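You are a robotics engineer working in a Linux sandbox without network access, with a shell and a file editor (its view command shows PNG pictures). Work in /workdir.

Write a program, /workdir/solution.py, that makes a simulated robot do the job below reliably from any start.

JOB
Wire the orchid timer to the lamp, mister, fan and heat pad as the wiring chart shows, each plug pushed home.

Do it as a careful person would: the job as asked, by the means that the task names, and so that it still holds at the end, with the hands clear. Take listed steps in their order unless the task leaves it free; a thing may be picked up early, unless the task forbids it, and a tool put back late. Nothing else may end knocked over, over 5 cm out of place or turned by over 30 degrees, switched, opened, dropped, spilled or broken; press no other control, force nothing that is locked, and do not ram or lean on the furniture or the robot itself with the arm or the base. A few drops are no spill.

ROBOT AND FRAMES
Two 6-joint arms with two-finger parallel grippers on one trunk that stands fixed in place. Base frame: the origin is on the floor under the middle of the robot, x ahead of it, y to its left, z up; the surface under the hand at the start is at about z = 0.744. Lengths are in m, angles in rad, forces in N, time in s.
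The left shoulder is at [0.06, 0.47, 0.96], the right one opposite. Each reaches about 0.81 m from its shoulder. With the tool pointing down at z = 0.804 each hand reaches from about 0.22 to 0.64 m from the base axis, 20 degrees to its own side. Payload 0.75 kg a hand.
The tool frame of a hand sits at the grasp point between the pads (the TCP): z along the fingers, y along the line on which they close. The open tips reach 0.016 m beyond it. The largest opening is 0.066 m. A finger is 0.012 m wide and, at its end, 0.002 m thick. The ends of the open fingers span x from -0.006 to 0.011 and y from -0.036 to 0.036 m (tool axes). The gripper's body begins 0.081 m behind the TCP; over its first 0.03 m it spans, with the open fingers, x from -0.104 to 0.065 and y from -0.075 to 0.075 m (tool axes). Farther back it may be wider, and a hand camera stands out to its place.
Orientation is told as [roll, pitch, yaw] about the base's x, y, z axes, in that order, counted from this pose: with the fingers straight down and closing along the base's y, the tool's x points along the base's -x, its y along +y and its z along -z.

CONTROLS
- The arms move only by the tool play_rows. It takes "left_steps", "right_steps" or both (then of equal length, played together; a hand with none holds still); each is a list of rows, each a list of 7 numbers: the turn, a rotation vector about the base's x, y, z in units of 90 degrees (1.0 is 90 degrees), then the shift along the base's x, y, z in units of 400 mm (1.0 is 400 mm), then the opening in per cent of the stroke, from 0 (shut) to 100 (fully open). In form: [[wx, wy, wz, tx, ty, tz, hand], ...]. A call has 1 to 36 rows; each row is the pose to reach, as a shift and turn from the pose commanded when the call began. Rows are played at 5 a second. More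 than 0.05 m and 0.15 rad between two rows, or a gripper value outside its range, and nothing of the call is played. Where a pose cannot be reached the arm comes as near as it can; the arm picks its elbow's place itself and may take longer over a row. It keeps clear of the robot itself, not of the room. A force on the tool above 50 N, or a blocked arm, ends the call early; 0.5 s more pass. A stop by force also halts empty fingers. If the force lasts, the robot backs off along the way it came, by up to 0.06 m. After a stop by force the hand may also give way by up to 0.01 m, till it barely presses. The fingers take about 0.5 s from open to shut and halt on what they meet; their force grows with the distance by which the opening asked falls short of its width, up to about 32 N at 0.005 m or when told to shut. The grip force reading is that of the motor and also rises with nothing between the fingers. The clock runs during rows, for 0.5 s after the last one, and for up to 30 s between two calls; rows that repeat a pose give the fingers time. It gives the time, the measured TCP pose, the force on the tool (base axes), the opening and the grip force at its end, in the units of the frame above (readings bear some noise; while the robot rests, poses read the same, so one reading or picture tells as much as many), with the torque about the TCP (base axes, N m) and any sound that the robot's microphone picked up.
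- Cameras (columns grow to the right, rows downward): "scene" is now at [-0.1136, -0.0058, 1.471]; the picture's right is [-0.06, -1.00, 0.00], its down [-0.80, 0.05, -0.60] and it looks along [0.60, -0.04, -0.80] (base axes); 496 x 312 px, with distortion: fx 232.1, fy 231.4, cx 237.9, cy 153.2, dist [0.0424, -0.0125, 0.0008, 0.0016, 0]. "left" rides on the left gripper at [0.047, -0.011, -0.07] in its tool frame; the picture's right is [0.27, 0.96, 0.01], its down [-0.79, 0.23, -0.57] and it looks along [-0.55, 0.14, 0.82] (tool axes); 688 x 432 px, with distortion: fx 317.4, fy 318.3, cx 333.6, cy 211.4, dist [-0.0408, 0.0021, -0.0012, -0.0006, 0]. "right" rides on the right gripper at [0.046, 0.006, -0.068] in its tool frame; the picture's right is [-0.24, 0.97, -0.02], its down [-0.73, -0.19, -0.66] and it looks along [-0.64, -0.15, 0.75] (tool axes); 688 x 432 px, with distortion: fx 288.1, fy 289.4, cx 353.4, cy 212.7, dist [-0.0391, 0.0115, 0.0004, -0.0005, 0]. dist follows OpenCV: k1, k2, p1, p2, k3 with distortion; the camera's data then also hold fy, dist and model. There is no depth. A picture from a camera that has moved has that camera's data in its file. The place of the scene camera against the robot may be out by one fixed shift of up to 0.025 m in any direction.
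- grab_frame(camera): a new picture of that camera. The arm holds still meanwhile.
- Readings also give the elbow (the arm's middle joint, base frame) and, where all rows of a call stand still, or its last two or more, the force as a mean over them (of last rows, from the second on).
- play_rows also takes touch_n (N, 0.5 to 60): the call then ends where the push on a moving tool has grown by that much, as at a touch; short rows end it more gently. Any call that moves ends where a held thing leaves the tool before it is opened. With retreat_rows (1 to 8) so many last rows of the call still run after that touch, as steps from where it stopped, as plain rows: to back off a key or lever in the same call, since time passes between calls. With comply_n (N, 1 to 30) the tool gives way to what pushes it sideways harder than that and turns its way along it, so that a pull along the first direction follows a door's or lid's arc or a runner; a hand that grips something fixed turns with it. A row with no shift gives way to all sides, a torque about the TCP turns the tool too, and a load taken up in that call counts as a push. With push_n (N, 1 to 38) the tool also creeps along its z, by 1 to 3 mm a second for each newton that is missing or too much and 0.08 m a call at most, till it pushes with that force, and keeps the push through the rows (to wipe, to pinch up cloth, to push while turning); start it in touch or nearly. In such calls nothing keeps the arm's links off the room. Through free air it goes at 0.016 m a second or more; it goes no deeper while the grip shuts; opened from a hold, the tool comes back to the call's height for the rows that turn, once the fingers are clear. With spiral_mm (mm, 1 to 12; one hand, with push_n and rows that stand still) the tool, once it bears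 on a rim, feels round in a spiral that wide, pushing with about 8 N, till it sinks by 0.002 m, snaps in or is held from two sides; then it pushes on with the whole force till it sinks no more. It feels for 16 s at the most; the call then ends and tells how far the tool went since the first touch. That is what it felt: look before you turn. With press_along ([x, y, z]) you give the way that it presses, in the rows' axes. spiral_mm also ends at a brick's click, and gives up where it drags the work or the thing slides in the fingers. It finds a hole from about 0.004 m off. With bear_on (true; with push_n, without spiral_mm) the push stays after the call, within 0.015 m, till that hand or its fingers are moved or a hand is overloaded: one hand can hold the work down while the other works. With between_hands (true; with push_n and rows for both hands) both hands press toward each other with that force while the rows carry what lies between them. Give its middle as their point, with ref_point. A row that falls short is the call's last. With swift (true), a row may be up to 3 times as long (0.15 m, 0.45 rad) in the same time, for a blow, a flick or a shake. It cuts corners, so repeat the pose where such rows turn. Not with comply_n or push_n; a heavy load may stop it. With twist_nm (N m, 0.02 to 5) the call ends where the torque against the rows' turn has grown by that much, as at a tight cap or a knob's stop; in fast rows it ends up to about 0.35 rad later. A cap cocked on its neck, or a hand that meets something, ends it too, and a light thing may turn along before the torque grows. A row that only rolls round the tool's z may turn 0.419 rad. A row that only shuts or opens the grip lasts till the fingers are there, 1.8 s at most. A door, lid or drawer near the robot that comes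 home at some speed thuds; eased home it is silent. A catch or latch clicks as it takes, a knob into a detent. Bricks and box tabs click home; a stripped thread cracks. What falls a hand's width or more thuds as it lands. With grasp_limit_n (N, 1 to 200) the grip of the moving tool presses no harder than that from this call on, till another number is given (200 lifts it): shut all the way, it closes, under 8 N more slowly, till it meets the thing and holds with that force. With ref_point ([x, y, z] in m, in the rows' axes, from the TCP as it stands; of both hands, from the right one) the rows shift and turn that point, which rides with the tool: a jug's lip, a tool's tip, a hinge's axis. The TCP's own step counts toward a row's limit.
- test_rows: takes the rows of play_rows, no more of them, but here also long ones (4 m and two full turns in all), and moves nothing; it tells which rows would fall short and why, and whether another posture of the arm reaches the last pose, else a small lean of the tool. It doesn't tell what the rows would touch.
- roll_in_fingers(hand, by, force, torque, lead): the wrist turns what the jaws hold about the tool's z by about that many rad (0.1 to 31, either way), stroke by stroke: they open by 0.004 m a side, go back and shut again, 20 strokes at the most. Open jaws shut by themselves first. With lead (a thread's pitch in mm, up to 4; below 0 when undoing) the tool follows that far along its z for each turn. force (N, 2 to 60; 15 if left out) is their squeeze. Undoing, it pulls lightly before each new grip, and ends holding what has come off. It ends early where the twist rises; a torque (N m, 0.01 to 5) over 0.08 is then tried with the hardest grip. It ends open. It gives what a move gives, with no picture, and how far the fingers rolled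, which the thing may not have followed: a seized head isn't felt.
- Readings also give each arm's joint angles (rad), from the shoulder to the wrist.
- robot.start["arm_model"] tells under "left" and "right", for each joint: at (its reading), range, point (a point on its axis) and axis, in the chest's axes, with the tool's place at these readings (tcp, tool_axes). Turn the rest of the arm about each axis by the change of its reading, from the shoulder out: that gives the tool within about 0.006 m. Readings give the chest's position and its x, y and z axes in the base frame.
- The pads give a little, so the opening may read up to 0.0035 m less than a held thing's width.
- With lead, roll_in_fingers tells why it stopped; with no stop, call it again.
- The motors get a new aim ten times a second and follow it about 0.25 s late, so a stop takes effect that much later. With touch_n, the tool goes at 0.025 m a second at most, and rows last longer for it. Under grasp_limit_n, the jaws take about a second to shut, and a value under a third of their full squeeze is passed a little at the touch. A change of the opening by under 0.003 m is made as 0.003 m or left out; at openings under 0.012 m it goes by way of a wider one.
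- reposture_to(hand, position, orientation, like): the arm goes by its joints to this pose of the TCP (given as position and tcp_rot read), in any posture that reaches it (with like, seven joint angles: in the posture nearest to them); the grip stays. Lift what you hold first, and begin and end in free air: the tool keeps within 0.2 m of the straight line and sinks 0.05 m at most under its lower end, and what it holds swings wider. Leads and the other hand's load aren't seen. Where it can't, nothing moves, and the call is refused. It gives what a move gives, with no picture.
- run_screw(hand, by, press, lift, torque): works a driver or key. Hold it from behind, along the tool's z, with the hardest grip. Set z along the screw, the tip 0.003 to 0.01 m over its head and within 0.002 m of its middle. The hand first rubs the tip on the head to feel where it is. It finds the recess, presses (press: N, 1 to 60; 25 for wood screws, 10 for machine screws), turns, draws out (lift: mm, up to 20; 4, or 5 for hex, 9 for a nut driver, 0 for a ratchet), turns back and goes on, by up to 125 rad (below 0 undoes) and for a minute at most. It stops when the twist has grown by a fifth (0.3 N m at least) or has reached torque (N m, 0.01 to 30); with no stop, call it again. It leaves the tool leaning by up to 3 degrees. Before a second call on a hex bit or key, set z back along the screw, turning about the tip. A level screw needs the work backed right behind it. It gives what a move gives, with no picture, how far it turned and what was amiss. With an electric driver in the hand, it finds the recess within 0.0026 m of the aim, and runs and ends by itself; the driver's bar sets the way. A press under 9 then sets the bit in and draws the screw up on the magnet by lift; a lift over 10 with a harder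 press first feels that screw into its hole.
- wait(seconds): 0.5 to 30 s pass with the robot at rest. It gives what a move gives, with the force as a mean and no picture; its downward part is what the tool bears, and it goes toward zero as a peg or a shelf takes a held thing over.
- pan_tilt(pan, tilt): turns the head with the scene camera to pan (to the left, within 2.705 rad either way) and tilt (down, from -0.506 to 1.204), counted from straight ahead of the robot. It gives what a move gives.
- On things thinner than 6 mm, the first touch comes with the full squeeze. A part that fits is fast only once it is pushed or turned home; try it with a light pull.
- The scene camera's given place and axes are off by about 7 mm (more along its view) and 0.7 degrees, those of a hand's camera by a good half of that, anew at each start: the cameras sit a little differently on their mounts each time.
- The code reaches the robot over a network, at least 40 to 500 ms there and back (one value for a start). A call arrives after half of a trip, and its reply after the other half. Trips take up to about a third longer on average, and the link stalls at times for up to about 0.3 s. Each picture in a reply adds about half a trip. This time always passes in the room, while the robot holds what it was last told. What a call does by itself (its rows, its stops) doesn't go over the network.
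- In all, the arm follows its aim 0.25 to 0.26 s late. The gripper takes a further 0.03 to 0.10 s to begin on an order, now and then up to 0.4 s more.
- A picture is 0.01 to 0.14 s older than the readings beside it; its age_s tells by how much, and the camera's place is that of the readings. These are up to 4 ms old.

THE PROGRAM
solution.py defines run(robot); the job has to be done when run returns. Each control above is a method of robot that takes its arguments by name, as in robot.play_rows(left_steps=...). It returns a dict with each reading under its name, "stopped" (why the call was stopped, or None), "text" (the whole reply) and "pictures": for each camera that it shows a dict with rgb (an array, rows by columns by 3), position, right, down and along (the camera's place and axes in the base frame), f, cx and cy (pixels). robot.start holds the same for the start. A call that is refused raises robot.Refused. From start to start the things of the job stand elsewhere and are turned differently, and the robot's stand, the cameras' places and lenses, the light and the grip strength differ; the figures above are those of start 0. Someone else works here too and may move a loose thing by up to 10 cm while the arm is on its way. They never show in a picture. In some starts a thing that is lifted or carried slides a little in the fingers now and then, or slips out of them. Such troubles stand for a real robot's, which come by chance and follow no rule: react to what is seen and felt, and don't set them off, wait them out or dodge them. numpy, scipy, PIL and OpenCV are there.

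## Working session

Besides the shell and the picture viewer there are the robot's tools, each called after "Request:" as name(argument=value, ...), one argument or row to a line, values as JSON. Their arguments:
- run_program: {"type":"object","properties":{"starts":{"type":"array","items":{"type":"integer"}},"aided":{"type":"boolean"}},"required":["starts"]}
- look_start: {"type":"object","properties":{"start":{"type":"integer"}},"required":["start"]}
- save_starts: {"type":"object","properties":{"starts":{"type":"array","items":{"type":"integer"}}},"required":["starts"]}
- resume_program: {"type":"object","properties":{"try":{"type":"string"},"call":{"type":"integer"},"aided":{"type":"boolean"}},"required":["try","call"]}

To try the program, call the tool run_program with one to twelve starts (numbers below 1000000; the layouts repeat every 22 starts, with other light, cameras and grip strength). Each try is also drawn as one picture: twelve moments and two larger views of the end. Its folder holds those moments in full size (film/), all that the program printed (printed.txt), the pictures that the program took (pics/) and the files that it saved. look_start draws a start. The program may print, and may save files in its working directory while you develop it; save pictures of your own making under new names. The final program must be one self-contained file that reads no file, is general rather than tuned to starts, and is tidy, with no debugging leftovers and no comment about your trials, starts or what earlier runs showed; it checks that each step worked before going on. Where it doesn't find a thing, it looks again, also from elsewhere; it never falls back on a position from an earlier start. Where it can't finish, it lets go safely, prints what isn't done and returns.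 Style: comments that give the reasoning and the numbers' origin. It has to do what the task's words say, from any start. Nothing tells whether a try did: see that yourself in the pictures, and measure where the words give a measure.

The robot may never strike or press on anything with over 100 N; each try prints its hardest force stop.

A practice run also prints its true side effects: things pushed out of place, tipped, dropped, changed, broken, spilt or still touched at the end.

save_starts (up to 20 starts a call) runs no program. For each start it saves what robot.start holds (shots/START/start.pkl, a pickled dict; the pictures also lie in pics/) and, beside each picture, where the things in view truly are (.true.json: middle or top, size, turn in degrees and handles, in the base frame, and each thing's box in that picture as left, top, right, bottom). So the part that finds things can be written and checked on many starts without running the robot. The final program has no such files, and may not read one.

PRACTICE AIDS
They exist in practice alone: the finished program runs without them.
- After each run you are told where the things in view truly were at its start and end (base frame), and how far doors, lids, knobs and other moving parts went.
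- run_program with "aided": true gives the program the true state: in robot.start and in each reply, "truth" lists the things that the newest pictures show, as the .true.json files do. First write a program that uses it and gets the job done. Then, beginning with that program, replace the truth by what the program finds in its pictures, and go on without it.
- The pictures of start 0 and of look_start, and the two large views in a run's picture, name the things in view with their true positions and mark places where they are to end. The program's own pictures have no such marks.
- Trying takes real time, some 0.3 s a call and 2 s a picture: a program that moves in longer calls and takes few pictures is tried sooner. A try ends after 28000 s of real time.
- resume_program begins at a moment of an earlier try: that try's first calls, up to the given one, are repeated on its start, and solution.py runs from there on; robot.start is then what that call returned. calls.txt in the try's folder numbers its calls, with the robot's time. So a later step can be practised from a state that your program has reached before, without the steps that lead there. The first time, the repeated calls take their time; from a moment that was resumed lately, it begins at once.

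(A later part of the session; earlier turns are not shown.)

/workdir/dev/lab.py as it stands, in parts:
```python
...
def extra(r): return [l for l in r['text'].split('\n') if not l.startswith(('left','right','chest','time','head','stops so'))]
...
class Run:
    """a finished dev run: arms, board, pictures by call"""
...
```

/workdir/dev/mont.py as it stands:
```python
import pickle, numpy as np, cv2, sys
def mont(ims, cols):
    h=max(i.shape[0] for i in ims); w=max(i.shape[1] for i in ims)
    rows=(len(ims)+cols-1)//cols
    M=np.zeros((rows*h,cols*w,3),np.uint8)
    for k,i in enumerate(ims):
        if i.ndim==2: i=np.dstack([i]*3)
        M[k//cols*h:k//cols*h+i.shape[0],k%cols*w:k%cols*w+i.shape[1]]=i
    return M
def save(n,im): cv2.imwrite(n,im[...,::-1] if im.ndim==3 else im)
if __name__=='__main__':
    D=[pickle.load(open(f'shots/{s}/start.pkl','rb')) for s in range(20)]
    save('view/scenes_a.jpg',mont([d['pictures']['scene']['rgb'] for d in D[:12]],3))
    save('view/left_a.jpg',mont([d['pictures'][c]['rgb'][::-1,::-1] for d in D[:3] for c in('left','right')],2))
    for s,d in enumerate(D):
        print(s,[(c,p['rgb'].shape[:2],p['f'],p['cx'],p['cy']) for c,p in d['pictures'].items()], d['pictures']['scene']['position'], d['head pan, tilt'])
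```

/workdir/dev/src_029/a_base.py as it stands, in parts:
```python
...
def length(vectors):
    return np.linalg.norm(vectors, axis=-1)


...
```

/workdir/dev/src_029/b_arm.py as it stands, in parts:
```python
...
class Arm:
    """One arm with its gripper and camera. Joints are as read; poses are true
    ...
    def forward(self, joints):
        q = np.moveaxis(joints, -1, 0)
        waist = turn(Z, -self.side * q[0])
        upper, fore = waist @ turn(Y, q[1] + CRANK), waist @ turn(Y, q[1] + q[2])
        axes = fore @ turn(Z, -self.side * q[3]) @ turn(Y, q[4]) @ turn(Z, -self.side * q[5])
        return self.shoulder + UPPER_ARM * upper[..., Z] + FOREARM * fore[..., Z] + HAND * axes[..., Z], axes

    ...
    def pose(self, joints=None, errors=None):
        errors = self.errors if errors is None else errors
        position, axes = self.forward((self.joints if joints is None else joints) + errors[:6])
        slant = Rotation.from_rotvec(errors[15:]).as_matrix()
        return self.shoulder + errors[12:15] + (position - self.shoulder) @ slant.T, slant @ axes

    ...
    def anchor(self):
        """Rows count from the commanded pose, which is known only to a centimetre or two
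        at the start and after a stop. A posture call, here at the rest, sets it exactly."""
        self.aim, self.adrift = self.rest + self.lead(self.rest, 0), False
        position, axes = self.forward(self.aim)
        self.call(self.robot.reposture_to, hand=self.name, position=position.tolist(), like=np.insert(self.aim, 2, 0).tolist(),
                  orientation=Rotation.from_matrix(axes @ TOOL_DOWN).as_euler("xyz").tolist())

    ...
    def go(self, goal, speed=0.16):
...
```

```bash
cd /workdir && cat runs/029_start53/printed.txt | cut -c1-1500 | head -30; cat > /tmp/a.py <<'E'
exec(open('dev/lab.py').read())
for run in ('029s53','029s63'):
    r=Run(run)
    print(run,r.b.origin,r.b.heading)
    for m in r.M:
        n,p0,goal,sense,aim,j,k,i=m
        e=j-goal
        a=r.A[n]
        d=length(a.pose(j)[0]-a.pose(goal)[0])
        if d>0.008:
            p,ax=a.pose(goal)
            print(i,n,'goal',p.round(3),'miss',((a.pose(j)[0]-p)*1e3).round(),'dq',(e*1e3).round(),'q',goal.round(2),'F',np.round(r.L[i][2][n+'_ft_force']),'w',r.L[i][2][n+'_width'],extra(r.L[i][2]))
E
python3 /tmp/a.py
```

```text
56 r 5; 92 r 6; 127 r 7; 166 r 4; 199 l shift; 225 l shift; 250 l 0; 286 l drag; 308 l drag; 334 l drag; 360 l drag; 398 l drag; Looking again: a move of the left arm was refused: row 1 steps farther than a row can; nothing moved.
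440 l drag; Looking again: a move of the left arm was refused: row 1 steps farther than a row can; nothing moved.
486 l 1; Looking again: a move of the left arm was refused: row 1 steps farther than a row can; nothing moved.
Looking again: a move of the left arm was refused: row 1 steps farther than a row can; nothing moved.
Looking again: a move of the left arm was refused: row 1 steps farther than a row can; nothing moved.
Looking again: a move of the left arm was refused: row 1 steps farther than a row can; nothing moved.
Looking again: a move of the left arm was refused: row 1 steps farther than a row can; nothing moved.
Looking again: a move of the left arm was refused: row 1 steps farther than a row can; nothing moved.
Looking again: a move of the left arm was refused: row 1 steps farther than a row can; nothing moved.
Looking again: a move of the left arm was refused: row 1 steps farther than a row can; nothing moved.
Looking again: a move of the left arm was refused: row 1 steps farther than a row can; nothing moved.
Not finished: over a dozen steps in a row got no further. Still without a plug that is home: mister, timer 1, timer 2.
Not yet clear: a move of the left arm was refused: row 1 steps farther than a row can; nothing moved.
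Not yet clear: a move of the left arm was refused: row 1 steps farther than a row can; nothing moved.
029s53 [0.4632 0.0337 0.7685] 0.1559561002287699
290 left goal [0.213 0.355 0.749] miss [-0. -1.  9.] dq [  2. -42.   2.  -1.  37.   3.] q [0.61 0.26 2.58 0.06 0.45 0.13] F [0. 0. 4.] w 0.021 []
293 left goal [0.213 0.355 0.765] miss [-1.  0.  9.] dq [ -1. -39.   1.  -1.  40.  -1.] q [0.61 0.19 2.58 0.05 0.52 0.14] F [ 0.  0. -6.] w 0.0018 []
294 left goal [0.243 0.138 0.765] miss [-3.  1.  9.] dq [  7. -26.   7.  -1.  21.   5.] q [ 1.15  0.51  1.93 -0.21  0.78 -0.89] F [-2.  6.  3.] w 0.0018 []
295 left goal [0.243 0.138 0.751] miss [-2. -0. 17.] dq [  8. -48.   9.   3.  34.  -5.] q [ 1.15  0.55  1.93 -0.22  0.74 -0.88] F [-2.  2.  3.] w 0.0018 []
297 left goal [0.238 0.135 0.817] miss [-3.  0. 16.] dq [  8. -38.  -6.   5.  46.  -4.] q [ 1.17  0.39  1.91 -0.19  0.92 -0.9 ] F [ 1. -1. -5.] w 0.021 []
298 left goal [0.243 0.223 0.993] miss [-3.  2. 15.] dq [  3. -24. -25.  -2.  47.  22.] q [0.63 0.01 1.89 0.49 1.54 0.47] F [ 5. -4. -1.] w 0.066 []
300 left goal [0.218 0.268 0.995] miss [-3.  1. 16.] dq [  1. -24. -31.  -0.  51.  20.] q [ 0.56 -0.19  2.08  0.45  1.49  1.  ] F [ 6. -4.  1.] w 0.066 []
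302 left goal [0.246 0.44  1.067] miss [-3.  1. 17.] dq [ -3.   1. -57.   1.  63.  -7.] q [ 0.16 -0.55  2.05 -0.    1.65  0.16] F [ 1. -1. -2.] w 0.066 []
310 left goal [0.214 0.355 0.799] miss [-3.  1. 16.] dq [  3. -66.  -5.   1.  74.   1.] q [0.62 0.05 2.57 0.03 0.68 0.13] F [-0.  0.  4.] w 0.0213 []
311 left goal [0.214 0.355 0.761] miss [-3.  2. 15.] dq [  2. -68.   3.  -6.  74.   5.] q [0.62 0.21 2.58 0.04 0.5  0.11] F [ 0. -0.  3.] w 0.0213 []
312 left goal [0.214 0.355 0.761] miss [-3.  1. 16.] dq [ -2. -70.   3.   1.  75.   0.] q [0.62 0.21 2.58 0.04 0.5  0.11] F [-3.  2.  3.] w 0.0213 []
313 left goal [0.214 0.355 0.761] miss [-1. -0. 16.] dq [  1. -72.   2.  -1.  67.   3.] q [0.62 0.21 2.58 0.04 0.5  0.11] F [-0.  0.  4.] w 0.0213 []
314 left goal [0.214 0.355 0.761] miss [-1. -1. 16.] dq [  1. -73.   3.   2.  64.  -0.] q [0.62 0.21 2.58 0.04 0.5  0.11] F [ 1. -0.  3.] w 0.0213 []
315 left goal [0.214 0.355 0.761] miss [-1.  0. 15.] dq [  1. -71.   3.  -2.  65.   2.] q [0.62 0.21 2.58 0.04 0.5  0.11] F [-2.  1.  2.] w 0.0213 []
316 left goal [0.214 0.355 0.749] miss [-0. -0. 14.] dq [ -1. -66.   4.  -2.  57.   3.] q [0.62 0.26 2.58 0.05 0.45 0.11] F [0. 1. 3.] w 0.0213 []
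319 left goal [0.214 0.355 0.765] miss [-2.  0. 16.] dq [  4. -71.  -1.  -1.  79.  10.] q [0.62 0.19 2.58 0.04 0.52 0.12] F [-1.  1. -7.] w 0.0027 []
320 left goal [0.243 0.138 0.765] miss [-4.  1. 14.] dq [  7. -37.   4.  10.  41.  -5.] q [ 1.16  0.51  1.94 -0.23  0.76 -0.96] F [-2.  7.  1.] w 0.0027 []
321 left goal [0.243 0.138 0.751] miss [-3. -1. 16.] dq [ 10. -42.   2.   7.  39.  -2.] q [ 1.16  0.54  1.94 -0.24  0.72 -0.95] F [-2.  5.  4.] w 0.0027 []
323 left goal [0.238 0.133 0.816] miss [-2. -1. 20.] dq [  8. -44. -10.   4.  49.  -4.] q [ 1.18  0.39  1.92 -0.2   0.89 -0.99] F [ 1.  0. -6.] w 0.0207 []
324 left goal [0.243 0.223 0.993] miss [-3.  2. 18.] dq [  0. -26. -30.   2.  54.  25.] q [0.63 0.01 1.89 0.49 1.54 0.47] F [ 7. -4. -1.] w 0.066 []
326 left goal [0.218 0.268 0.995] miss [-1.  1. 17.] dq [ -1. -23. -37.  -0.  51.  22.] q [ 0.56 -0.19  2.08  0.45  1.49  1.  ] F [ 6. -3.  1.] w 0.066 []
328 left goal [0.246 0.44  1.067] miss [-3.  0. 19.] dq [  1.   1. -66.   1.  71.  -0.] q [ 0.16 -0.55  2.05 -0.    1.65  0.16] F [ 2.  0. -4.] w 0.066 []
336 left goal [0.215 0.356 0.799] miss [-4.  2. 16.] dq [  3. -68.  -2.  -3.  77.   9.] q [0.6  0.05 2.57 0.05 0.68 0.17] F [0. 1. 3.] w 0.0213 []
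337 left goal [0.215 0.356 0.761] miss [-2.  1. 17.] dq [ -3. -75.   1.  -4.  80.   3.] q [0.6  0.21 2.58 0.06 0.5  0.15] F [-0.  1.  3.] w 0.0213 []
338 left goal [0.215 0.356 0.761] miss [-2.  0. 16.] dq [  3. -70.   2.  -4.  72.   3.] q [0.6  0.21 2.58 0.06 0.5  0.15] F [-1.  2.  4.] w 0.0213 []
339 left goal [0.215 0.356 0.761] miss [-2.  1. 16.] dq [ -2. -72.   1.  -0.  75.  -0.] q [0.6  0.21 2.58 0.06 0.5  0.15] F [-3.  1.  3.] w 0.0213 []
340 left goal [0.215 0.356 0.761] miss [-2.  0. 15.] dq [ -1. -68.   0.   0.  73.   0.] q [0.6  0.21 2.58 0.06 0.5  0.15] F [-2.  2.  3.] w 0.0213 []
341 left goal [0.215 0.356 0.761] miss [-2.  0. 15.] dq [ -0. -68.  -0.   0.  73.   1.] q [0.6  0.21 2.58 0.06 0.5  0.15] F [-2.  2.  3.] w 0.0213 []
342 left goal [0.215 0.356 0.749] miss [-2.  1. 14.] dq [  0. -66.   6.   1.  65.   0.] q [0.6  0.26 2.58 0.07 0.45 0.15] F [-3.  2.  4.] w 0.0213 []
345 left goal [0.215 0.356 0.765] miss [-1. -0. 19.] dq [  1. -83.   1.  -0.  82.   3.] q [0.6  0.19 2.58 0.06 0.52 0.16] F [-0.  1. -6.] w 0.0024 []
346 left goal [0.243 0.138 0.765] miss [-4.  3. 12.] dq [  4. -32.   2.  12.  44. -12.] q [ 1.15  0.51  1.92 -0.21  0.78 -0.87] F [-2.  6.  2.] w 0.0024 []
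347 left goal [0.243 0.138 0.751] miss [-3. -1. 15.] dq [  8. -38.  -1.  12.  43. -12.] q [ 1.15  0.55  1.92 -0.22  0.75 -0.86] F [-3.  4.  4.] w 0.0024 []
349 left goal [0.239 0.132 0.816] miss [-3. -1. 23.] dq [ 10. -49. -17.   8.  68.  -6.] q [ 1.17  0.4   1.9  -0.19  0.92 -0.88] F [ 0. -1. -6.] w 0.0204 []
350 left goal [0.254 0.167 0.995] miss [-2. -0. 16.] dq [  1.  -4. -43.  12.  59.  13.] q [0.91 0.33 1.42 0.19 1.85 0.4 ] F [-4.  6. -2.] w 0.066 []
352 left goal [0.253 0.284 1.   ] miss [-1. -1. 22.] dq [  0. -26. -49.   6.  55.  15.] q [ 0.6  -0.21  2.02  0.23  1.43  1.08] F [ 6. -4.  2.] w 0.066 []
354 left goal [0.246 0.44  1.067] miss [-2.  0. 24.] dq [ -8.   4. -83.   8.  83. -12.] q [ 0.16 -0.55  2.05 -0.    1.65  0.16] F [ 2.  0. -3.] w 0.066 []
362 left goal [0.214 0.356 0.799] miss [-3.  0. 18.] dq [  1. -76.  -7.   5.  89.   5.] q [0.61 0.04 2.57 0.04 0.68 0.15] F [0. 0. 4.] w 0.021 []
363 left goal [0.214 0.356 0.761] miss [-2.  1. 17.] dq [ -5. -79.   3.   3.  81.  -9.] q [0.61 0.21 2.58 0.05 0.5  0.13] F [ 1. -2.  4.] w 0.021 []
364 left goal [0.214 0.356 0.761] miss [-1.  0. 17.] dq [  1. -76.  -1.  -7.  78.   6.] q [0.61 0.21 2.58 0.05 0.5  0.13] F [-1.  2.  3.] w 0.021 []
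365 left goal [0.214 0.356 0.761] miss [-1.  1. 18.] dq [  1. -78.  -1.  -7.  82.   6.] q [0.61 0.21 2.58 0.05 0.5  0.13] F [ 1. -1.  4.] w 0.021 []
366 left goal [0.214 0.356 0.761] miss [-3.  1. 16.] dq [ -0. -76.   6.  -1.  73.   7.] q [0.61 0.21 2.58 0.05 0.5  0.13] F [ 1. -2.  3.] w 0.021 []
367 left goal [0.214 0.356 0.761] miss [-2.  1. 16.] dq [ -2. -74.   4.   3.  74.  -3.] q [0.61 0.21 2.58 0.05 0.5  0.13] F [-3.  2.  3.] w 0.021 []
368 left goal [0.214 0.356 0.749] miss [-1.  0. 16.] dq [ -2. -74.   4.   2.  68.  -7.] q [0.61 0.26 2.58 0.06 0.45 0.13] F [-2.  1.  3.] w 0.021 []
371 left goal [0.214 0.356 0.765] miss [-2.  0. 22.] dq [  2. -94.  -4.  -3. 102.   7.] q [0.61 0.19 2.58 0.05 0.52 0.14] F [-0.  1. -7.] w 0.0024 []
372 left goal [0.24  0.158 0.765] miss [-5.  5. 13.] dq [  7. -34.   0.  15.  63. -14.] q [ 1.14  0.47  2.01 -0.22  0.74 -0.88] F [-2.  6.  2.] w 0.0024 []
373 left goal [0.24  0.158 0.751] miss [-4. -2. 16.] dq [ 10. -43.   0.  18.  39. -17.] q [ 1.14  0.51  2.01 -0.23  0.7  -0.86] F [0. 2. 3.] w 0.0024 []
375 left goal [0.233 0.152 0.816] miss [-3. -0. 26.] dq [  8. -57. -17.  10.  76.  -9.] q [ 1.16  0.35  1.98 -0.19  0.88 -0.91] F [ 1. -1. -5.] w 0.0213 []
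376 left goal [0.258 0.232 0.993] miss [-2. -0. 17.] dq [  1.   0. -49.  11.  76.   5.] q [ 0.82  0.23  1.61  0.1   1.86 -0.29] F [-5.  6. -2.] w 0.066 []
378 left goal [0.238 0.247 0.995] miss [-0. -2. 22.] dq [ -1. -28. -46.  12.  52.  18.] q [0.68 0.03 1.84 0.32 1.66 0.66] F [ 6. -5.  2.] w 0.066 []
380 left goal [0.246 0.44  1.067] miss [ 1.  1. 23.] dq [-17.   3. -79.  11.  62. -23.] q [ 0.16 -0.55  2.05 -0.    1.65  0.16] F [ 4. -1.  2.] w 0.066 []
388 left goal [0.353 0.295 0.821] miss [-8. -1. 14.] dq [  -0.  -70.   -1.  178.    1. -192.] q [ 0.83  0.17  2.44 -1.29  0.49  2.13] F [-3.  4.  1.] w 0.066 []
390 left goal [0.246 0.44  1.067] miss [-3.  1. 26.] dq [-13.   1. -89.   9.  86. -21.] q [ 0.16 -0.55  2.05 -0.    1.65  0.16] F [ 0. -0. -4.] w 0.066 []
400 left goal [0.211 0.356 0.799] miss [-4.  2. 18.] dq [ -5. -75.  -4.   9.  87. -13.] q [0.62 0.04 2.58 0.03 0.67 0.13] F [0. 0. 4.] w 0.0213 []
401 left goal [0.211 0.356 0.761] miss [-5.  1. 27.] dq [  -2. -126.    7.   11.  122.  -16.] q [0.62 0.2  2.59 0.04 0.5  0.12] F [-1. -1.  4.] w 0.0213 []
402 left goal [0.211 0.356 0.761] miss [-5.  2. 27.] dq [  -2. -122.    3.    1.  133.   -1.] q [0.62 0.2  2.59 0.04 0.5  0.12] F [-3.  3.  3.] w 0.0213 []
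403 left goal [0.211 0.356 0.761] miss [-3.  1. 27.] dq [  -1. -119.   -1.   -0.  126.   -6.] q [0.62 0.2  2.59 0.04 0.5  0.12] F [-0.  2.  3.] w 0.0213 []
404 left goal [0.211 0.356 0.761] miss [-5.  2. 26.] dq [  -0. -116.    2.    6.  129.   -9.] q [0.62 0.2  2.59 0.04 0.5  0.12] F [-2.  1.  3.] w 0.0213 []
405 left goal [0.211 0.356 0.761] miss [-4.  1. 26.] dq [   1. -116.    2.    5.  124.   -3.] q [0.62 0.2  2.59 0.04 0.5  0.12] F [-2.  2.  3.] w 0.0213 []
406 left goal [0.211 0.356 0.749] miss [-4.  2. 25.] dq [  -0. -116.    6.   -1.  121.   -5.] q [0.62 0.26 2.59 0.05 0.44 0.11] F [-3.  2.  4.] w 0.0213 []
409 left goal [0.211 0.356 0.765] miss [-4.  2. 24.] dq [  -4. -112.    4.    3.  117.  -10.] q [0.62 0.18 2.59 0.04 0.52 0.12] F [-1.  0. -1.] w 0.0024 []
410 left goal [0.24  0.158 0.765] miss [-9.  7. 21.] dq [ 16. -55.   2.  16.  98. -14.] q [ 1.14  0.47  2.01 -0.23  0.73 -0.91] F [-3.  6.  2.] w 0.0024 []
411 left goal [0.24  0.158 0.751] miss [-6. -1. 21.] dq [ 17. -57.   2.  11.  58.  -3.] q [ 1.14  0.51  2.01 -0.24  0.69 -0.89] F [-1.  2.  3.] w 0.0024 []
414 left goal [0.251 0.183 0.995] miss [-4.  0. 22.] dq [  3.   2. -64.  17.  99.  20.] q [0.89 0.28 1.5  0.18 1.83 0.37] F [-6.  7. -3.] w 0.0657 []
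416 left goal [0.259 0.381 0.998] miss [ 1.  4. 33.] dq [-34. -33. -87.   9.  97.   8.] q [ 0.1  -0.57  2.34  0.36  1.25  1.03] F [ 5. -0.  3.] w 0.0657 []
418 left goal [0.246 0.44  1.067] miss [-0.  2. 28.] dq [ -19.   37. -118.   10.  122.  -29.] q [ 0.16 -0.55  2.05 -0.    1.65  0.16] F [-3.  1. -4.] w 0.0657 []
421 left goal [0.246 0.44  1.067] miss [ 1.  2. 32.] dq [ -19.    3. -111.   10.   88.  -22.] q [ 0.16 -0.55  2.05 -0.    1.65  0.16] F [ 5. -0.  4.] w 0.0657 []
424 left goal [0.246 0.44  1.067] miss [ 1.  2. 33.] dq [ -19.    1. -112.    9.   88.  -24.] q [ 0.16 -0.55  2.05 -0.    1.65  0.16] F [4. 0. 4.] w 0.0657 []
428 left goal [0.363 0.387 0.838] miss [-12.  -3.  20.] dq [  -9. -114.  -17.  516.   11. -558.] q [ 0.49 -0.01  2.6  -1.47  0.33  2.02] F [-5.  1.  2.] w 0.0657 []
430 left goal [0.344 0.232 0.873] miss [-8.  3. 21.] dq [   0.  -65.  -20.  117.   70. -135.] q [ 0.97  0.12  2.22 -0.83  0.7   1.74] F [-4.  6. -0.] w 0.0657 []
431 left goal [0.421 0.053 0.841] miss [-9.  4. 16.] dq [  4. -39.   5.  38.  51. -49.] q [ 1.02  0.7   1.34 -0.54  0.96  1.45] F [-4.  8. -0.] w 0.0657 []
433 left goal [0.427 0.014 0.841] miss [-9.  5. 15.] dq [  2. -37.   9.  36.  50. -40.] q [ 1.05  0.82  1.09 -0.51  1.07  1.41] F [-5. 10.  0.] w 0.0657 []
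435 left goal [0.246 0.44  1.067] miss [-4.  2. 36.] dq [ -12.    6. -125.    5.  125.  -16.] q [ 0.16 -0.55  2.05 -0.    1.65  0.16] F [ 1. -1. -3.] w 0.0657 []
438 left goal [0.246 0.44  1.067] miss [ 1.  2. 32.] dq [ -21.    3. -111.   10.   89.  -25.] q [ 0.16 -0.55  2.05 -0.    1.65  0.16] F [4. 0. 3.] w 0.0657 []
442 left goal [0.218 0.355 0.799] miss [-4.  2. 25.] dq [  -1. -101.  -11.    6.  123.  -11.] q [0.61 0.05 2.56 0.03 0.68 0.12] F [0. 0. 4.] w 0.021 []
443 left goal [0.218 0.355 0.761] miss [-6.  3. 24.] dq [  -2. -110.    8.    7.  117.  -12.] q [0.61 0.21 2.57 0.04 0.51 0.11] F [-0. -0.  3.] w 0.021 []
444 left goal [0.218 0.355 0.761] miss [-4.  1. 24.] dq [  -1. -107.    3.    5.  115.   -3.] q [0.61 0.21 2.57 0.04 0.51 0.11] F [-2.  3.  3.] w 0.021 []
445 left goal [0.218 0.355 0.761] miss [-4.  1. 24.] dq [   2. -103.    0.    4.  115.   -1.] q [0.61 0.21 2.57 0.04 0.51 0.11] F [-3.  3.  3.] w 0.021 []
446 left goal [0.218 0.355 0.761] miss [-2.  1. 24.] dq [  -5. -105.   -0.    4.  111.   -1.] q [0.61 0.21 2.57 0.04 0.51 0.11] F [-2.  0.  3.] w 0.021 []
447 left goal [0.218 0.355 0.761] miss [-2.  2. 24.] dq [  -5. -103.   -0.    0.  112.   -9.] q [0.61 0.21 2.57 0.04 0.51 0.11] F [-3.  2.  3.] w 0.021 []
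448 left goal [0.218 0.355 0.749] miss [-3.  2. 23.] dq [  -2. -107.   10.    3.  102.    2.] q [0.61 0.27 2.57 0.04 0.46 0.1 ] F [-2.  1.  4.] w 0.021 []
451 left goal [0.218 0.355 0.765] miss [-5.  2. 21.] dq [  1. -91.   3.   2. 103.  -1.] q [0.61 0.2  2.57 0.04 0.53 0.11] F [-1.  1. -2.] w 0.0021 []
452 left goal [0.24  0.158 0.765] miss [-9.  8. 18.] dq [ 19. -48.   4.   8.  95. -11.] q [ 1.14  0.47  2.02 -0.24  0.72 -0.95] F [-2.  6.  2.] w 0.0021 []
453 left goal [0.24  0.158 0.751] miss [-6. -2. 18.] dq [ 19. -50.   4.   9.  48.  -1.] q [ 1.14  0.51  2.02 -0.25  0.68 -0.94] F [-1.  2.  2.] w 0.0021 []
456 left goal [0.246 0.233 0.995] miss [-3.  1. 34.] dq [ -2. -40. -68.  15.  96.  30.] q [0.7  0.08 1.78 0.32 1.67 0.67] F [ 1. -1. -4.] w 0.066 []
458 left goal [0.273 0.303 1.011] miss [ 1. -2. 33.] dq [ -7. -34. -81.  13.  73. -12.] q [ 0.67 -0.28  2.03 -0.    1.37  1.2 ] F [ 5. -4.  3.] w 0.066 []
460 left goal [0.246 0.44  1.067] miss [-6.  4. 32.] dq [ -20.    4. -111.    4.  122.  -29.] q [ 0.16 -0.55  2.05 -0.    1.65  0.16] F [ 4. -1.  2.] w 0.066 []
463 left goal [0.246 0.44  1.067] miss [ 3.  2. 34.] dq [ -17.    3. -116.    3.   83.  -16.] q [ 0.16 -0.55  2.05 -0.    1.65  0.16] F [4. 1. 4.] w 0.066 []
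< truncated lines 103-147 >
...ss [ 3.  3. 13.] dq [  2. -25.  -7.   8.   9.  -5.] q [ 0.55  0.44  1.88 -0.31  0.61  0.92] F [ 8.  4. -5.] w 0.0206 []
123 right goal [ 0.25  -0.442  1.073] miss [ 4.  5. 13.] dq [  9.   4. -45.  15.  15.  17.] q [ 0.16 -0.55  2.05  0.    1.65  0.16] F [ 0.  0. -4.] w 0.0655 []
209 right goal [ 0.486 -0.133  0.783] miss [ 4.  5. 11.] dq [  2. -16.  -7.  -3.  -6.  -3.] q [ 0.76  0.77  1.37 -0.32  0.84  1.09] F [ 9.  9. -6.] w 0.0126 []
210 right goal [ 0.472 -0.269  0.796] miss [ 6.  4. 12.] dq [ -2. -20. -11.  13.   3. -12.] q [ 0.52  0.49  1.86 -0.24  0.56  0.63] F [ 9.  6. -5.] w 0.0126 []
211 right goal [ 0.472 -0.269  0.753] miss [ 5.  4. 11.] dq [ -3. -23.  -1.  19.  -7. -20.] q [ 0.52  0.59  1.86 -0.29  0.46  0.69] F [1. 0. 4.] w 0.0126 []
213 right goal [ 0.469 -0.266  0.813] miss [ 4.  4. 12.] dq [  1. -22.  -8.  14.   3.  -7.] q [ 0.52  0.44  1.88 -0.23  0.55  0.62] F [ 8.  4. -5.] w 0.0206 []
214 right goal [ 0.25  -0.442  1.073] miss [ 4.  5. 11.] dq [  5.   5. -39.  14.  11.  15.] q [ 0.16 -0.55  2.05  0.    1.65  0.16] F [ 1. -0. -5.] w 0.0655 []
267 right goal [ 0.465 -0.13   0.783] miss [ 6.  5. 11.] dq [ -0. -14. -14.  -2.  -1.  -9.] q [ 0.81  0.73  1.47 -0.41  0.78  1.21] F [ 9.  8. -5.] w 0.0126 []
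268 right goal [ 0.476 -0.267  0.797] miss [ 5.  5. 11.] dq [ -2. -20.  -8.  25.  -4. -21.] q [ 0.54  0.48  1.89 -0.38  0.48  0.81] F [ 8.  5. -4.] w 0.0126 []
269 right goal [ 0.476 -0.267  0.754] miss [ 2.  3. 10.] dq [ -3. -24.   2.  38.  -6. -47.] q [ 0.54  0.59  1.89 -0.48  0.39  0.91] F [-4. -2.  3.] w 0.0126 []
271 right goal [ 0.47  -0.264  0.812] miss [ 5.  5. 12.] dq [  0. -19. -17.  26.  13. -24.] q [ 0.54  0.43  1.92 -0.35  0.48  0.78] F [ 8.  5. -3.] w 0.0206 []
272 right goal [ 0.25  -0.442  1.073] miss [ 3.  5. 12.] dq [  7.   5. -44.  13.  20.  10.] q [ 0.16 -0.55  2.05  0.    1.65  0.16] F [ 0. -0. -5.] w 0.0655 []
462 right goal [ 0.416 -0.141  0.796] miss [ 0.  2. 11.] dq [  8.  -3. -32. -12.  48.   2.] q [ 0.86  0.84  1.21 -0.27  1.36  2.38] F [-1. -1. -5.] w 0.0123 []
463 right goal [ 0.416 -0.141  0.753] miss [ 2.  6. 15.] dq [ 11. -13. -30. -14.  41.  13.] q [ 0.86  0.92  1.21 -0.28  1.28  2.4 ] F [0. 2. 7.] w 0.0126 []
465 right goal [ 0.417 -0.126  0.817] miss [ 4.  5. 14.] dq [  6.  -1. -46. -14.  43.   1.] q [ 0.88  0.84  1.12 -0.28  1.44  2.39] F [ 0.  0. -6.] w 0.0206 []
466 right goal [ 0.25  -0.442  1.073] miss [ 5.  4. 13.] dq [  4.   9. -49.  14.  21.  12.] q [ 0.16 -0.55  2.05  0.    1.65  0.16] F [ 1.  0. -4.] w 0.0661 []
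521 right goal [ 0.461 -0.09   0.783] miss [ 5.  4. 13.] dq [ -0. -17. -12.  -4.   3.  -3.] q [ 0.87  0.81  1.31 -0.37  0.88  1.21] F [ 9. 12. -6.] w 0.0126 []
522 right goal [ 0.422 -0.141  0.797] miss [ 4.  6. 13.] dq [ 11.   3. -48. -23.  43.   6.] q [ 0.84  0.85  1.17 -0.25  1.38  2.41] F [ -9. -10.   1.] w 0.0126 []
523 right goal [ 0.422 -0.141  0.754] miss [ 5.  5. 12.] dq [ 10.  -1. -38. -24.  38.   8.] q [ 0.84  0.93  1.17 -0.25  1.3   2.43] F [0. 1. 3.] w 0.0126 []
525 right goal [ 0.426 -0.128  0.814] miss [ 4.  6. 13.] dq [ 10.   7. -54. -22.  45.   1.] q [ 0.86  0.87  1.08 -0.27  1.45  2.42] F [ 1.  1. -5.] w 0.0206 []
526 right goal [ 0.25  -0.442  1.073] miss [ 4.  6. 13.] dq [ 10.   8. -48.  17.  18.  15.] q [ 0.16 -0.55  2.05  0.    1.65  0.16] F [ 0. -0. -5.] w 0.0655 []
584 right goal [ 0.459 -0.089  0.783] miss [ 4.  4. 14.] dq [ -1. -20. -10.   5.   4. -19.] q [ 0.85  0.82  1.27 -0.28  0.93  1.13] F [ 9. 12. -4.] w 0.0126 []
585 right goal [ 0.431 -0.135  0.796] miss [ 5.  6. 13.] dq [ 11.  -0. -43. -24.  37.   7.] q [ 0.82  0.83  1.19 -0.2   1.3   2.32] F [-3. -4.  1.] w 0.0126 []
586 right goal [ 0.431 -0.135  0.753] miss [ 3.  4. 11.] dq [ 13.  -4. -30. -28.  34.  15.] q [ 0.82  0.91  1.2  -0.21  1.22  2.34] F [2. 1. 2.] w 0.0126 []
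588 right goal [ 0.433 -0.124  0.813] miss [ 5.  4. 13.] dq [ 10.   1. -45. -28.  38.   6.] q [ 0.84  0.84  1.12 -0.23  1.36  2.33] F [ 1.  0. -5.] w 0.0206 []
589 right goal [ 0.25  -0.442  1.073] miss [ 4.  4. 13.] dq [  1.   4. -46.  17.  18.   6.] q [ 0.16 -0.55  2.05  0.    1.65  0.16] F [ 0.  0. -5.] w 0.0661 []
600 left goal [0.408 0.249 0.991] miss [ 3. -3. -7.] dq [ -2.  19.   1.  14. -17.  -7.] q [0.32 0.29 1.53 0.5  1.55 0.76] F [-8.  3. -3.] w 0.0661 []
645 right goal [ 0.461 -0.09   0.783] miss [ 4.  4. 11.] dq [  2. -16.  -7.  -9.  -0.   1.] q [ 0.85  0.82  1.26 -0.28  0.93  1.13] F [ 9. 11. -4.] w 0.0126 []
646 right goal [ 0.438 -0.129  0.795] miss [ 4.  5. 12.] dq [  7.   2. -45. -17.  38.  -2.] q [ 0.83  0.87  1.12 -0.24  1.33  2.26] F [ -8. -10.   1.] w 0.0126 []
647 right goal [ 0.438 -0.129  0.752] miss [ 3.  3. 11.] dq [  8.  -1. -35. -20.  40.   4.] q [ 0.83  0.95  1.13 -0.24  1.25  2.28] F [2. 1. 3.] w 0.0126 []
649 right goal [ 0.44  -0.118  0.812] miss [ 5.  6. 14.] dq [  7.   7. -61. -17.  45.  -1.] q [ 0.85  0.88  1.05 -0.25  1.4   2.28] F [ 3.  1. -5.] w 0.0206 []
650 right goal [ 0.25  -0.442  1.073] miss [ 4.  5. 15.] dq [  6.   7. -53.  16.  24.  12.] q [ 0.16 -0.55  2.05  0.    1.65  0.16] F [ 1.  1. -4.] w 0.0661 []
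659 left goal [0.406 0.242 0.99 ] miss [ 2. -3. -9.] dq [  5.  31. -15.  -8.   7.   6.] q [ 0.68  0.55  1.1  -0.25  2.01 -0.33] F [-9.  8. -2.] w 0.0661 []
661 left goal [0.275 0.039 1.009] miss [ 2. -3. -8.] dq [ -4.  29. -19.  11.   8.  -9.] q [1.02 0.35 1.3  0.19 1.41 0.54] F [  7. -10.   1.] w 0.0661 []
663 left goal [0.326 0.23  0.99 ] miss [  0.  -3. -10.] dq [-1. 30.  1. 13. -5.  2.] q [0.59 0.31 1.49 0.24 1.81 0.66] F [0. 0. 2.] w 0.0661 []
665 left goal [0.539 0.248 0.839] miss [ -1.  -2. -11.] dq [  2.  27. -21.  58.  20. -67.] q [ 0.52  0.49  1.8  -0.7   0.38  1.  ] F [ 0. -1.  3.] w 0.0661 []
667 left goal [0.254 0.434 1.072] miss [-1. -4. -9.] dq [ 23.  10.  22.  -0. -16.  26.] q [ 0.16 -0.55  2.05 -0.    1.65  0.16] F [ 0.  0. -4.] w 0.0661 []
718 left goal [0.336 0.077 0.997] miss [ 2. -4. -8.] dq [  0.  38. -34.   7.  14.   2.] q [0.84 0.57 1.   0.28 1.78 0.38] F [-7. 10. -3.] w 0.0661 []
720 left goal [0.346 0.258 0.991] miss [-0. -4. -8.] dq [ 6. 25. -2.  6. -2. -7.] q [0.42 0.25 1.59 0.38 1.73 0.39] F [ 9. -4. -1.] w 0.0661 []
722 left goal [0.545 0.247 0.842] miss [ -0.  -2. -11.] dq [  2.  32. -24.  22.  19. -19.] q [ 0.5   0.52  1.66 -0.37  0.55  0.66] F [ 1. -2.  3.] w 0.0661 []
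724 left goal [0.254 0.434 1.072] miss [-1. -5. -9.] dq [ 26.  11.  22.  -0. -17.  26.] q [ 0.16 -0.55  2.05 -0.    1.65  0.16] F [ 1. -1. -4.] w 0.0661 []
763 left goal [0.336 0.077 0.997] miss [ 2. -4. -9.] dq [  0.  37. -30.   8.  11.  -0.] q [0.84 0.57 1.   0.28 1.78 0.38] F [-9. 10. -3.] w 0.0661 []
765 left goal [0.346 0.258 0.991] miss [-1. -3. -9.] dq [ 5. 25.  2.  6. -4. -7.] q [0.42 0.25 1.59 0.38 1.73 0.39] F [ 8. -5. -2.] w 0.0661 []
767 left goal [0.254 0.434 1.072] miss [ -4.  -5. -11.] dq [ 33.   8.  32.  -7. -12.  34.] q [ 0.16 -0.55  2.05 -0.    1.65  0.16] F [ 4. -2.  2.] w 0.0661 []
801 right goal [ 0.481 -0.172  0.786] miss [ 4.  3. 10.] dq [ -1. -19.  -2.  -0.  -8.  -6.] q [ 0.73  0.67  1.57 -0.42  0.72  1.15] F [ 8.  8. -5.] w 0.0126 []
802 right goal [ 0.46  -0.03   0.803] miss [ 4.  4. 12.] dq [-10.   6. -51.  31.  37. -15.] q [ 0.82  0.99  0.84  0.05  1.21 -0.42] F [-12. -12.   1.] w 0.0126 []
803 right goal [ 0.46 -0.03  0.76] miss [3. 2. 9.] dq [-11.  -1. -26.  28.  22. -17.] q [ 0.82  1.06  0.85  0.05  1.13 -0.42] F [1. 1. 3.] w 0.0126 []
805 right goal [ 0.463 -0.032  0.816] miss [ 6.  3. 14.] dq [ -9.  14. -71.  18.  51. -13.] q [ 0.81  0.97  0.84  0.08  1.23 -0.44] F [ 1.  2. -6.] w 0.0206 []
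806 right goal [ 0.25  -0.442  1.073] miss [ 5.  5. 12.] dq [  6.  10. -45.  15.  15.   2.] q [ 0.16 -0.55  2.05  0.    1.65  0.16] F [ 1.  1. -4.] w 0.0655 []
815 left goal [0.336 0.077 0.997] miss [ 3. -8. -8.] dq [  5.  52. -62.   5.  26.  15.] q [0.84 0.57 1.   0.28 1.78 0.38] F [-9. 10. -3.] w 0.0661 []
817 left goal [0.346 0.258 0.991] miss [-0. -5. -7.] dq [ 9. 24. -3. 11. -6.  1.] q [0.42 0.25 1.59 0.38 1.73 0.39] F [ 7. -5. -1.] w 0.0661 []
819 left goal [0.254 0.434 1.072] miss [ -1.  -6. -10.] dq [ 29.  15.  24.  -1. -16.  31.] q [ 0.16 -0.55  2.05 -0.    1.65  0.16] F [ 5. -2.  1.] w 0.0661 []
858 left goal [0.336 0.077 0.997] miss [ 4. -8. -6.] dq [  2.  51. -65.   7.  25.  11.] q [0.84 0.57 1.   0.28 1.78 0.38] F [-10.  10.  -4.] w 0.0661 []
860 left goal [0.346 0.258 0.991] miss [-0. -6. -8.] dq [10. 25. -3. 12. -8. -0.] q [0.42 0.25 1.59 0.38 1.73 0.39] F [ 8. -4. -0.] w 0.0661 []
862 left goal [0.436 0.121 0.812] miss [ 3. -6. -8.] dq [ -5.  26. -32.  19. -10. -18.] q [ 0.97  0.79  1.32 -0.67  1.2   2.02] F [ 1. -1.  3.] w 0.0661 []
864 left goal [0.486 0.102 0.77 ] miss [ 5. -9. -4.] dq [ -4.  43. -82.  25.  19. -36.] q [ 0.92  1.03  0.99 -0.67  1.26  1.94] F [-8. 12.  4.] w 0.0213 []
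865 left goal [0.486 0.102 0.77 ] miss [ 5. -9. -3.] dq [ -3.  30. -58.  20.  -0. -25.] q [ 0.92  1.03  0.99 -0.67  1.26  1.94] F [ 10. -13.  -4.] w 0.021 []
866 left goal [0.486 0.102 0.77 ] miss [ 4. -8. -4.] dq [ -2.  32. -58.  20.   4. -20.] q [ 0.92  1.03  0.99 -0.67  1.26  1.94] F [ 10. -13.  -6.] w 0.021 []
867 left goal [0.486 0.102 0.77 ] miss [ 4. -9. -3.] dq [ -1.  29. -55.  17.   2. -17.] q [ 0.92  1.03  0.99 -0.67  1.26  1.94] F [ 11. -14.  -5.] w 0.021 []
868 left goal [0.486 0.102 0.77 ] miss [ 4. -9. -2.] dq [ -0.  27. -54.  16.   0. -18.] q [ 0.92  1.03  0.99 -0.67  1.26  1.94] F [ 10. -13.  -6.] w 0.021 []
870 left goal [0.486 0.102 0.755] miss [  8. -12.  11.] dq [  1.   9. -60.   7.  11. -18.] q [ 0.91  1.05  1.   -0.66  1.22  1.93] F [  6. -10.   3.] w 0.0213 []
871 left goal [0.486 0.102 0.755] miss [  8. -11.  11.] dq [ -0.   1. -45.   6.  -4. -15.] q [ 0.91  1.05  1.   -0.66  1.22  1.93] F [  6. -10.   3.] w 0.021 []
872 left goal [0.486 0.102 0.755] miss [ 9. -8. 11.] dq [ -5.   2. -47.   6.   6. -12.] q [ 0.91  1.05  1.   -0.66  1.22  1.93] F [ 4. -5.  1.] w 0.021 []
873 left goal [0.486 0.102 0.755] miss [ 9. -9. 12.] dq [ -5.  -1. -43.   5.  -2. -10.] q [ 0.91  1.05  1.   -0.66  1.22  1.93] F [ 4. -5.  1.] w 0.021 []
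874 left goal [0.486 0.102 0.755] miss [ 9. -8. 11.] dq [ -2.   1. -42.  -4.   1.  -6.] q [ 0.91  1.05  1.   -0.66  1.22  1.93] F [ 2. -1.  8.] w 0.0206 []
876 left goal [0.487 0.103 0.751] miss [ 8. -9. 15.] dq [  4.   0. -49. -15.  14. -26.] q [ 0.92  1.07  0.99 -0.68  1.23  1.95] F [-7.  9. 23.] w 0.0213 []
883 left goal [0.407 0.177 0.991] miss [-2. -3. -9.] dq [  3.   9.  23.  26. -25.  -6.] q [0.49 0.2  1.67 0.55 1.15 1.31] F [ 8. -5.  1.] w 0.0655 []
885 left goal [0.254 0.434 1.072] miss [ -4.  -2. -14.] dq [ 35.   9.  42. -22. -18.  43.] q [ 0.16 -0.55  2.05 -0.    1.65  0.16] F [ 4. -2.  1.] w 0.0655 []
893 left goal [0.526 0.159 0.839] miss [ 3. -8. -4.] dq [  2.  28. -45.  61.  16. -53.] q [ 0.71  0.59  1.6  -0.71  0.54  1.14] F [-7.  5.  3.] w 0.0655 []
895 left goal [0.254 0.434 1.072] miss [-0. -8. -7.] dq [ 35.   2.  21.   4. -24.  36.] q [ 0.16 -0.55  2.05 -0.    1.65  0.16] F [ 1.  0. -4.] w 0.0655 []
907 left goal [0.439 0.123 0.812] miss [ 6. -9. -5.] dq [ -1.  30. -44.   8.  -9.  -7.] q [ 0.95  0.76  1.34 -0.63  1.16  1.95] F [-4.  6.  2.] w 0.0655 []
909 left goal [0.486 0.102 0.77 ] miss [  4. -10.  -4.] dq [ -1.  34. -64.  25.   6. -24.] q [ 0.89  1.02  0.99 -0.58  1.24  1.88] F [-9. 10.  3.] w 0.0213 []
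915 left goal [0.487 0.103 0.753] miss [ 6. -5. 13.] dq [  3.  -2. -37. -12.  25. -20.] q [ 0.89  1.05  0.99 -0.6   1.21  1.9 ] F [-15.  16.  27.] w 0.0234 []
916 left goal [0.487 0.103 0.753] miss [ 6. -5. 13.] dq [ -2.  -5. -36.   2.  21. -29.] q [ 0.89  1.05  0.99 -0.6   1.21  1.9 ] F [-4.  0. 28.] w 0.0231 []
917 left goal [0.487 0.103 0.753] miss [ 6. -5. 13.] dq [  4.  -0. -39. -16.  27. -20.] q [ 0.89  1.05  0.99 -0.6   1.21  1.9 ] F [-6.  4. 27.] w 0.0231 []
918 left goal [0.487 0.103 0.753] miss [ 6. -5. 13.] dq [ -1.  -2. -40.  -0.  25. -24.] q [ 0.89  1.05  0.99 -0.6   1.21  1.9 ] F [-9.  6. 32.] w 0.0231 []
919 left goal [0.487 0.103 0.753] miss [ 7. -5. 13.] dq [ -3.  -2. -42.   5.  24. -28.] q [ 0.89  1.05  0.99 -0.6   1.21  1.9 ] F [-3.  0. 32.] w 0.0231 []
921 left goal [0.489 0.104 0.749] miss [ 5. -7. 17.] dq [  7. -12. -31. -13.  21. -26.] q [ 0.89  1.06  0.98 -0.61  1.21  1.9 ] F [-16.  13.  33.] w 0.0238 []
924 left goal [0.484 0.088 0.799] miss [ 2. -2. 21.] dq [ -1. -43.  14.  -3.  -1.   8.] q [ 0.92  0.99  0.96 -0.61  1.28  1.87] F [ 2. -0. -5.] w 0.021 []
925 left goal [0.254 0.434 1.072] miss [ 1. -1. 16.] dq [ -3. -14. -42.  10.  20.  31.] q [ 0.16 -0.55  2.05 -0.    1.65  0.16] F [ 0. -1. -5.] w 0.0658 []
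929 left goal [0.344 0.275 0.991] miss [-9.  6. -0.] dq [ -2. -33.  46.  -8.  -9.  -1.] q [0.39 0.23 1.63 0.36 1.73 0.35] F [ 8. -4. -0.] w 0.0658 []
933 left goal [0.254 0.434 1.072] miss [-6.  6. -4.] dq [  4. -29.  30. -30.  -9.   9.] q [ 0.16 -0.55  2.05 -0.    1.65  0.16] F [ 0. -1. -4.] w 0.0658 []
964 left goal [0.488 0.086 0.8  ] miss [-3.  4.  8.] dq [ -0. -31.  34.  -0.  -0.  -0.] q [ 0.88  0.96  0.96 -0.51  1.24  1.75] F [ 3. -4. -5.] w 0.0126 []
965 left goal [0.475 0.013 0.829] miss [-3.  7.  4.] dq [ -2. -34.  51.  -9. -16.   7.] q [ 0.88  0.87  1.03 -0.19  0.94  1.26] F [ 8. -8. -4.] w 0.0126 []
971 left goal [ 0.51  -0.052  0.78 ] miss [-4.  7.  2.] dq [ -0. -30.  47. -12.  -1.   6.] q [0.85 1.06 0.94 0.07 0.5  0.81] F [ 10. -12.  -7.] w 0.0126 []
984 left goal [ 0.513 -0.041  0.825] miss [-5.  6.  2.] dq [ -0. -29.  45.   2.  -1.  -5.] q [0.84 0.95 0.99 0.07 0.55 0.81] F [ 10. -11.  -5.] w 0.0206 []
985 left goal [0.351 0.078 0.997] miss [ 1. -0. 15.] dq [ -1. -33.   2.  -1. -13.  -7.] q [0.82 0.62 0.92 0.28 1.81 0.36] F [ 4. -6. -3.] w 0.0658 []
987 left goal [0.344 0.275 0.991] miss [-11.   4.  -0.] dq [  2. -32.  48.  -3.  -7.  -6.] q [0.39 0.23 1.63 0.36 1.73 0.35] F [ 8. -3. -0.] w 0.0658 []
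991 left goal [0.254 0.434 1.072] miss [-7.  6. -3.] dq [ -3. -29.  29. -24.  -2.  -7.] q [ 0.16 -0.55  2.05 -0.    1.65  0.16] F [ 1. -0. -4.] w 0.0658 []
999 left goal [0.412 0.158 0.771] miss [-3.  6.  5.] dq [  1. -29.  43. -20. -12.  34.] q [ 0.95  0.76  1.53 -0.67  1.07  2.17] F [ 5. -8. -6.] w 0.021 []
1003 left goal [0.412 0.158 0.756] miss [-6. 10. -3.] dq [  2. -11.  45. -21. -12.  -2.] q [ 0.94  0.78  1.53 -0.65  1.03  2.16] F [ 4. -7. -4.] w 0.021 []
1008 left goal [0.402 0.153 0.799] miss [ 3. -3. 12.] dq [ -4. -28.   0.   6.  -4.  -8.] q [ 0.97  0.68  1.56 -0.65  1.1   2.12] F [ 1. -1. -6.] w 0.0126 []
1021 left goal [0.526 0.068 0.826] miss [-6.  6.  2.] dq [  2. -26.  41.  -3.  -0.   8.] q [ 0.83  0.82  1.19 -0.54  0.78  1.05] F [ 8. -8. -4.] w 0.0206 []
1022 left goal [0.351 0.078 0.997] miss [ 1.  1. 14.] dq [ -1. -33.   5.  -3. -12.   1.] q [0.82 0.62 0.92 0.28 1.81 0.36] F [ 6. -6. -2.] w 0.0661 []
1024 left goal [0.344 0.275 0.991] miss [-10.   5.  -0.] dq [ -0. -30.  44.  -6.  -5.  -4.] q [0.39 0.23 1.63 0.36 1.73 0.35] F [ 8. -4. -1.] w 0.0661 []
1028 left goal [0.254 0.434 1.072] miss [-7.  5. -1.] dq [  0. -29.  22. -22.   1.   3.] q [ 0.16 -0.55  2.05 -0.    1.65  0.16] F [-0. -0. -4.] w 0.0661 []
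```

```bash
cd /workdir; grep -n "PLATFORM" src/*.py; cat dev/build.py; cat dev/hook.py; cat > dev/t9.py <<'E'

def run(robot):
    arm=Arm(robot,'left'); other=Arm(robot,'right')
    other.go(other.rest); arm.go(arm.rest); arm.anchor()
    p0,a0=arm.forward(arm.aim)
    def test(poses):
        rows=[np.r_[Rotation.from_matrix(a@a0.T).as_rotvec()/(np.pi/2),(p-p0)/.4,32].tolist() for p,a in poses]
        try: return robot.test_rows(left_steps=rows)
        except robot.Refused as e: return {'text':'REF '+str(e)}
    for q in ([0.61,0.26,2.58,0.06,0.45,0.13],[1.15,0.55,1.93,-0.22,0.74,-0.88]):
        p,a=arm.forward(np.array(q)); print(p,a.round(2))
        r=test([(p+[0,0,h],a) for h in (.2,.1,.05,.03,.02,.01,0,-.01,-.02)]); print({k:v for k,v in r.items() if k!='pictures'})
E
python3 dev/build.py dev/t9.py
```

```text
src/d_leads.py:11:PLATFORM_EDGE = 0.14  # the front of the robot's own black platform, in the base's x
src/d_leads.py:180:        unknown = (self.board.to_board(self.cells)[..., X] < TABLE_EDGE) | (self.cells[..., X] < PLATFORM_EDGE + 0.01) | (weight[2] < 1e-6)
src/d_leads.py:197:        table = (depth > TABLE_EDGE) & (depth < 0) & (self.cells[..., X] > PLATFORM_EDGE + 0.04)
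src/g_job.py:91:        platform = grid([PLATFORM_EDGE], np.arange(-0.6, 0.6, 0.01), [0.84])
import sys,glob,re
def source(dev=True):
    s=''.join(open(f).read() for f in sorted(glob.glob('/workdir/src/*.py')))
    return s if dev else ''.join(l for l in s.splitlines(True) if not l.rstrip().endswith('#DEV'))
if __name__=='__main__':
    if sys.argv[1:]==['final']: s=source(False)
    else: s=source()+''.join(open(f).read() for f in sys.argv[1:])+open('/workdir/dev/hook.py').read()
    compile(s,'s','exec'); open('/workdir/solution.py','w').write(s); print(s.count('\n'),'lines')


_run=run
def run(robot):
    import pickle,traceback
    np.set_printoptions(suppress=True,linewidth=200,precision=4)
    def slim(r): return dict(r,pictures={c:{k:v for k,v in p.items() if k!='rgb'} for c,p in r['pictures'].items()})
    log=[('start',{},slim(robot.start))]
    class Rec:
        start=robot.start; Refused=robot.Refused
        def __getattr__(s,n):
            def f(**k):
                try: r=getattr(robot,n)(**k)
                except robot.Refused as e: log.append((n,k,str(e))); raise
                log.append((n,k,slim(r))); LOG[:]=[len(log)-1]; return r
            return f
    try: _run(Rec())
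    except Exception: print(traceback.format_exc()[-700:])
    finally: pickle.dump(log,open('log.pkl','wb')); pickle.dump((NOTES,MOVES),open('notes.pkl','wb'))
LOG=[0]
1835 lines
```

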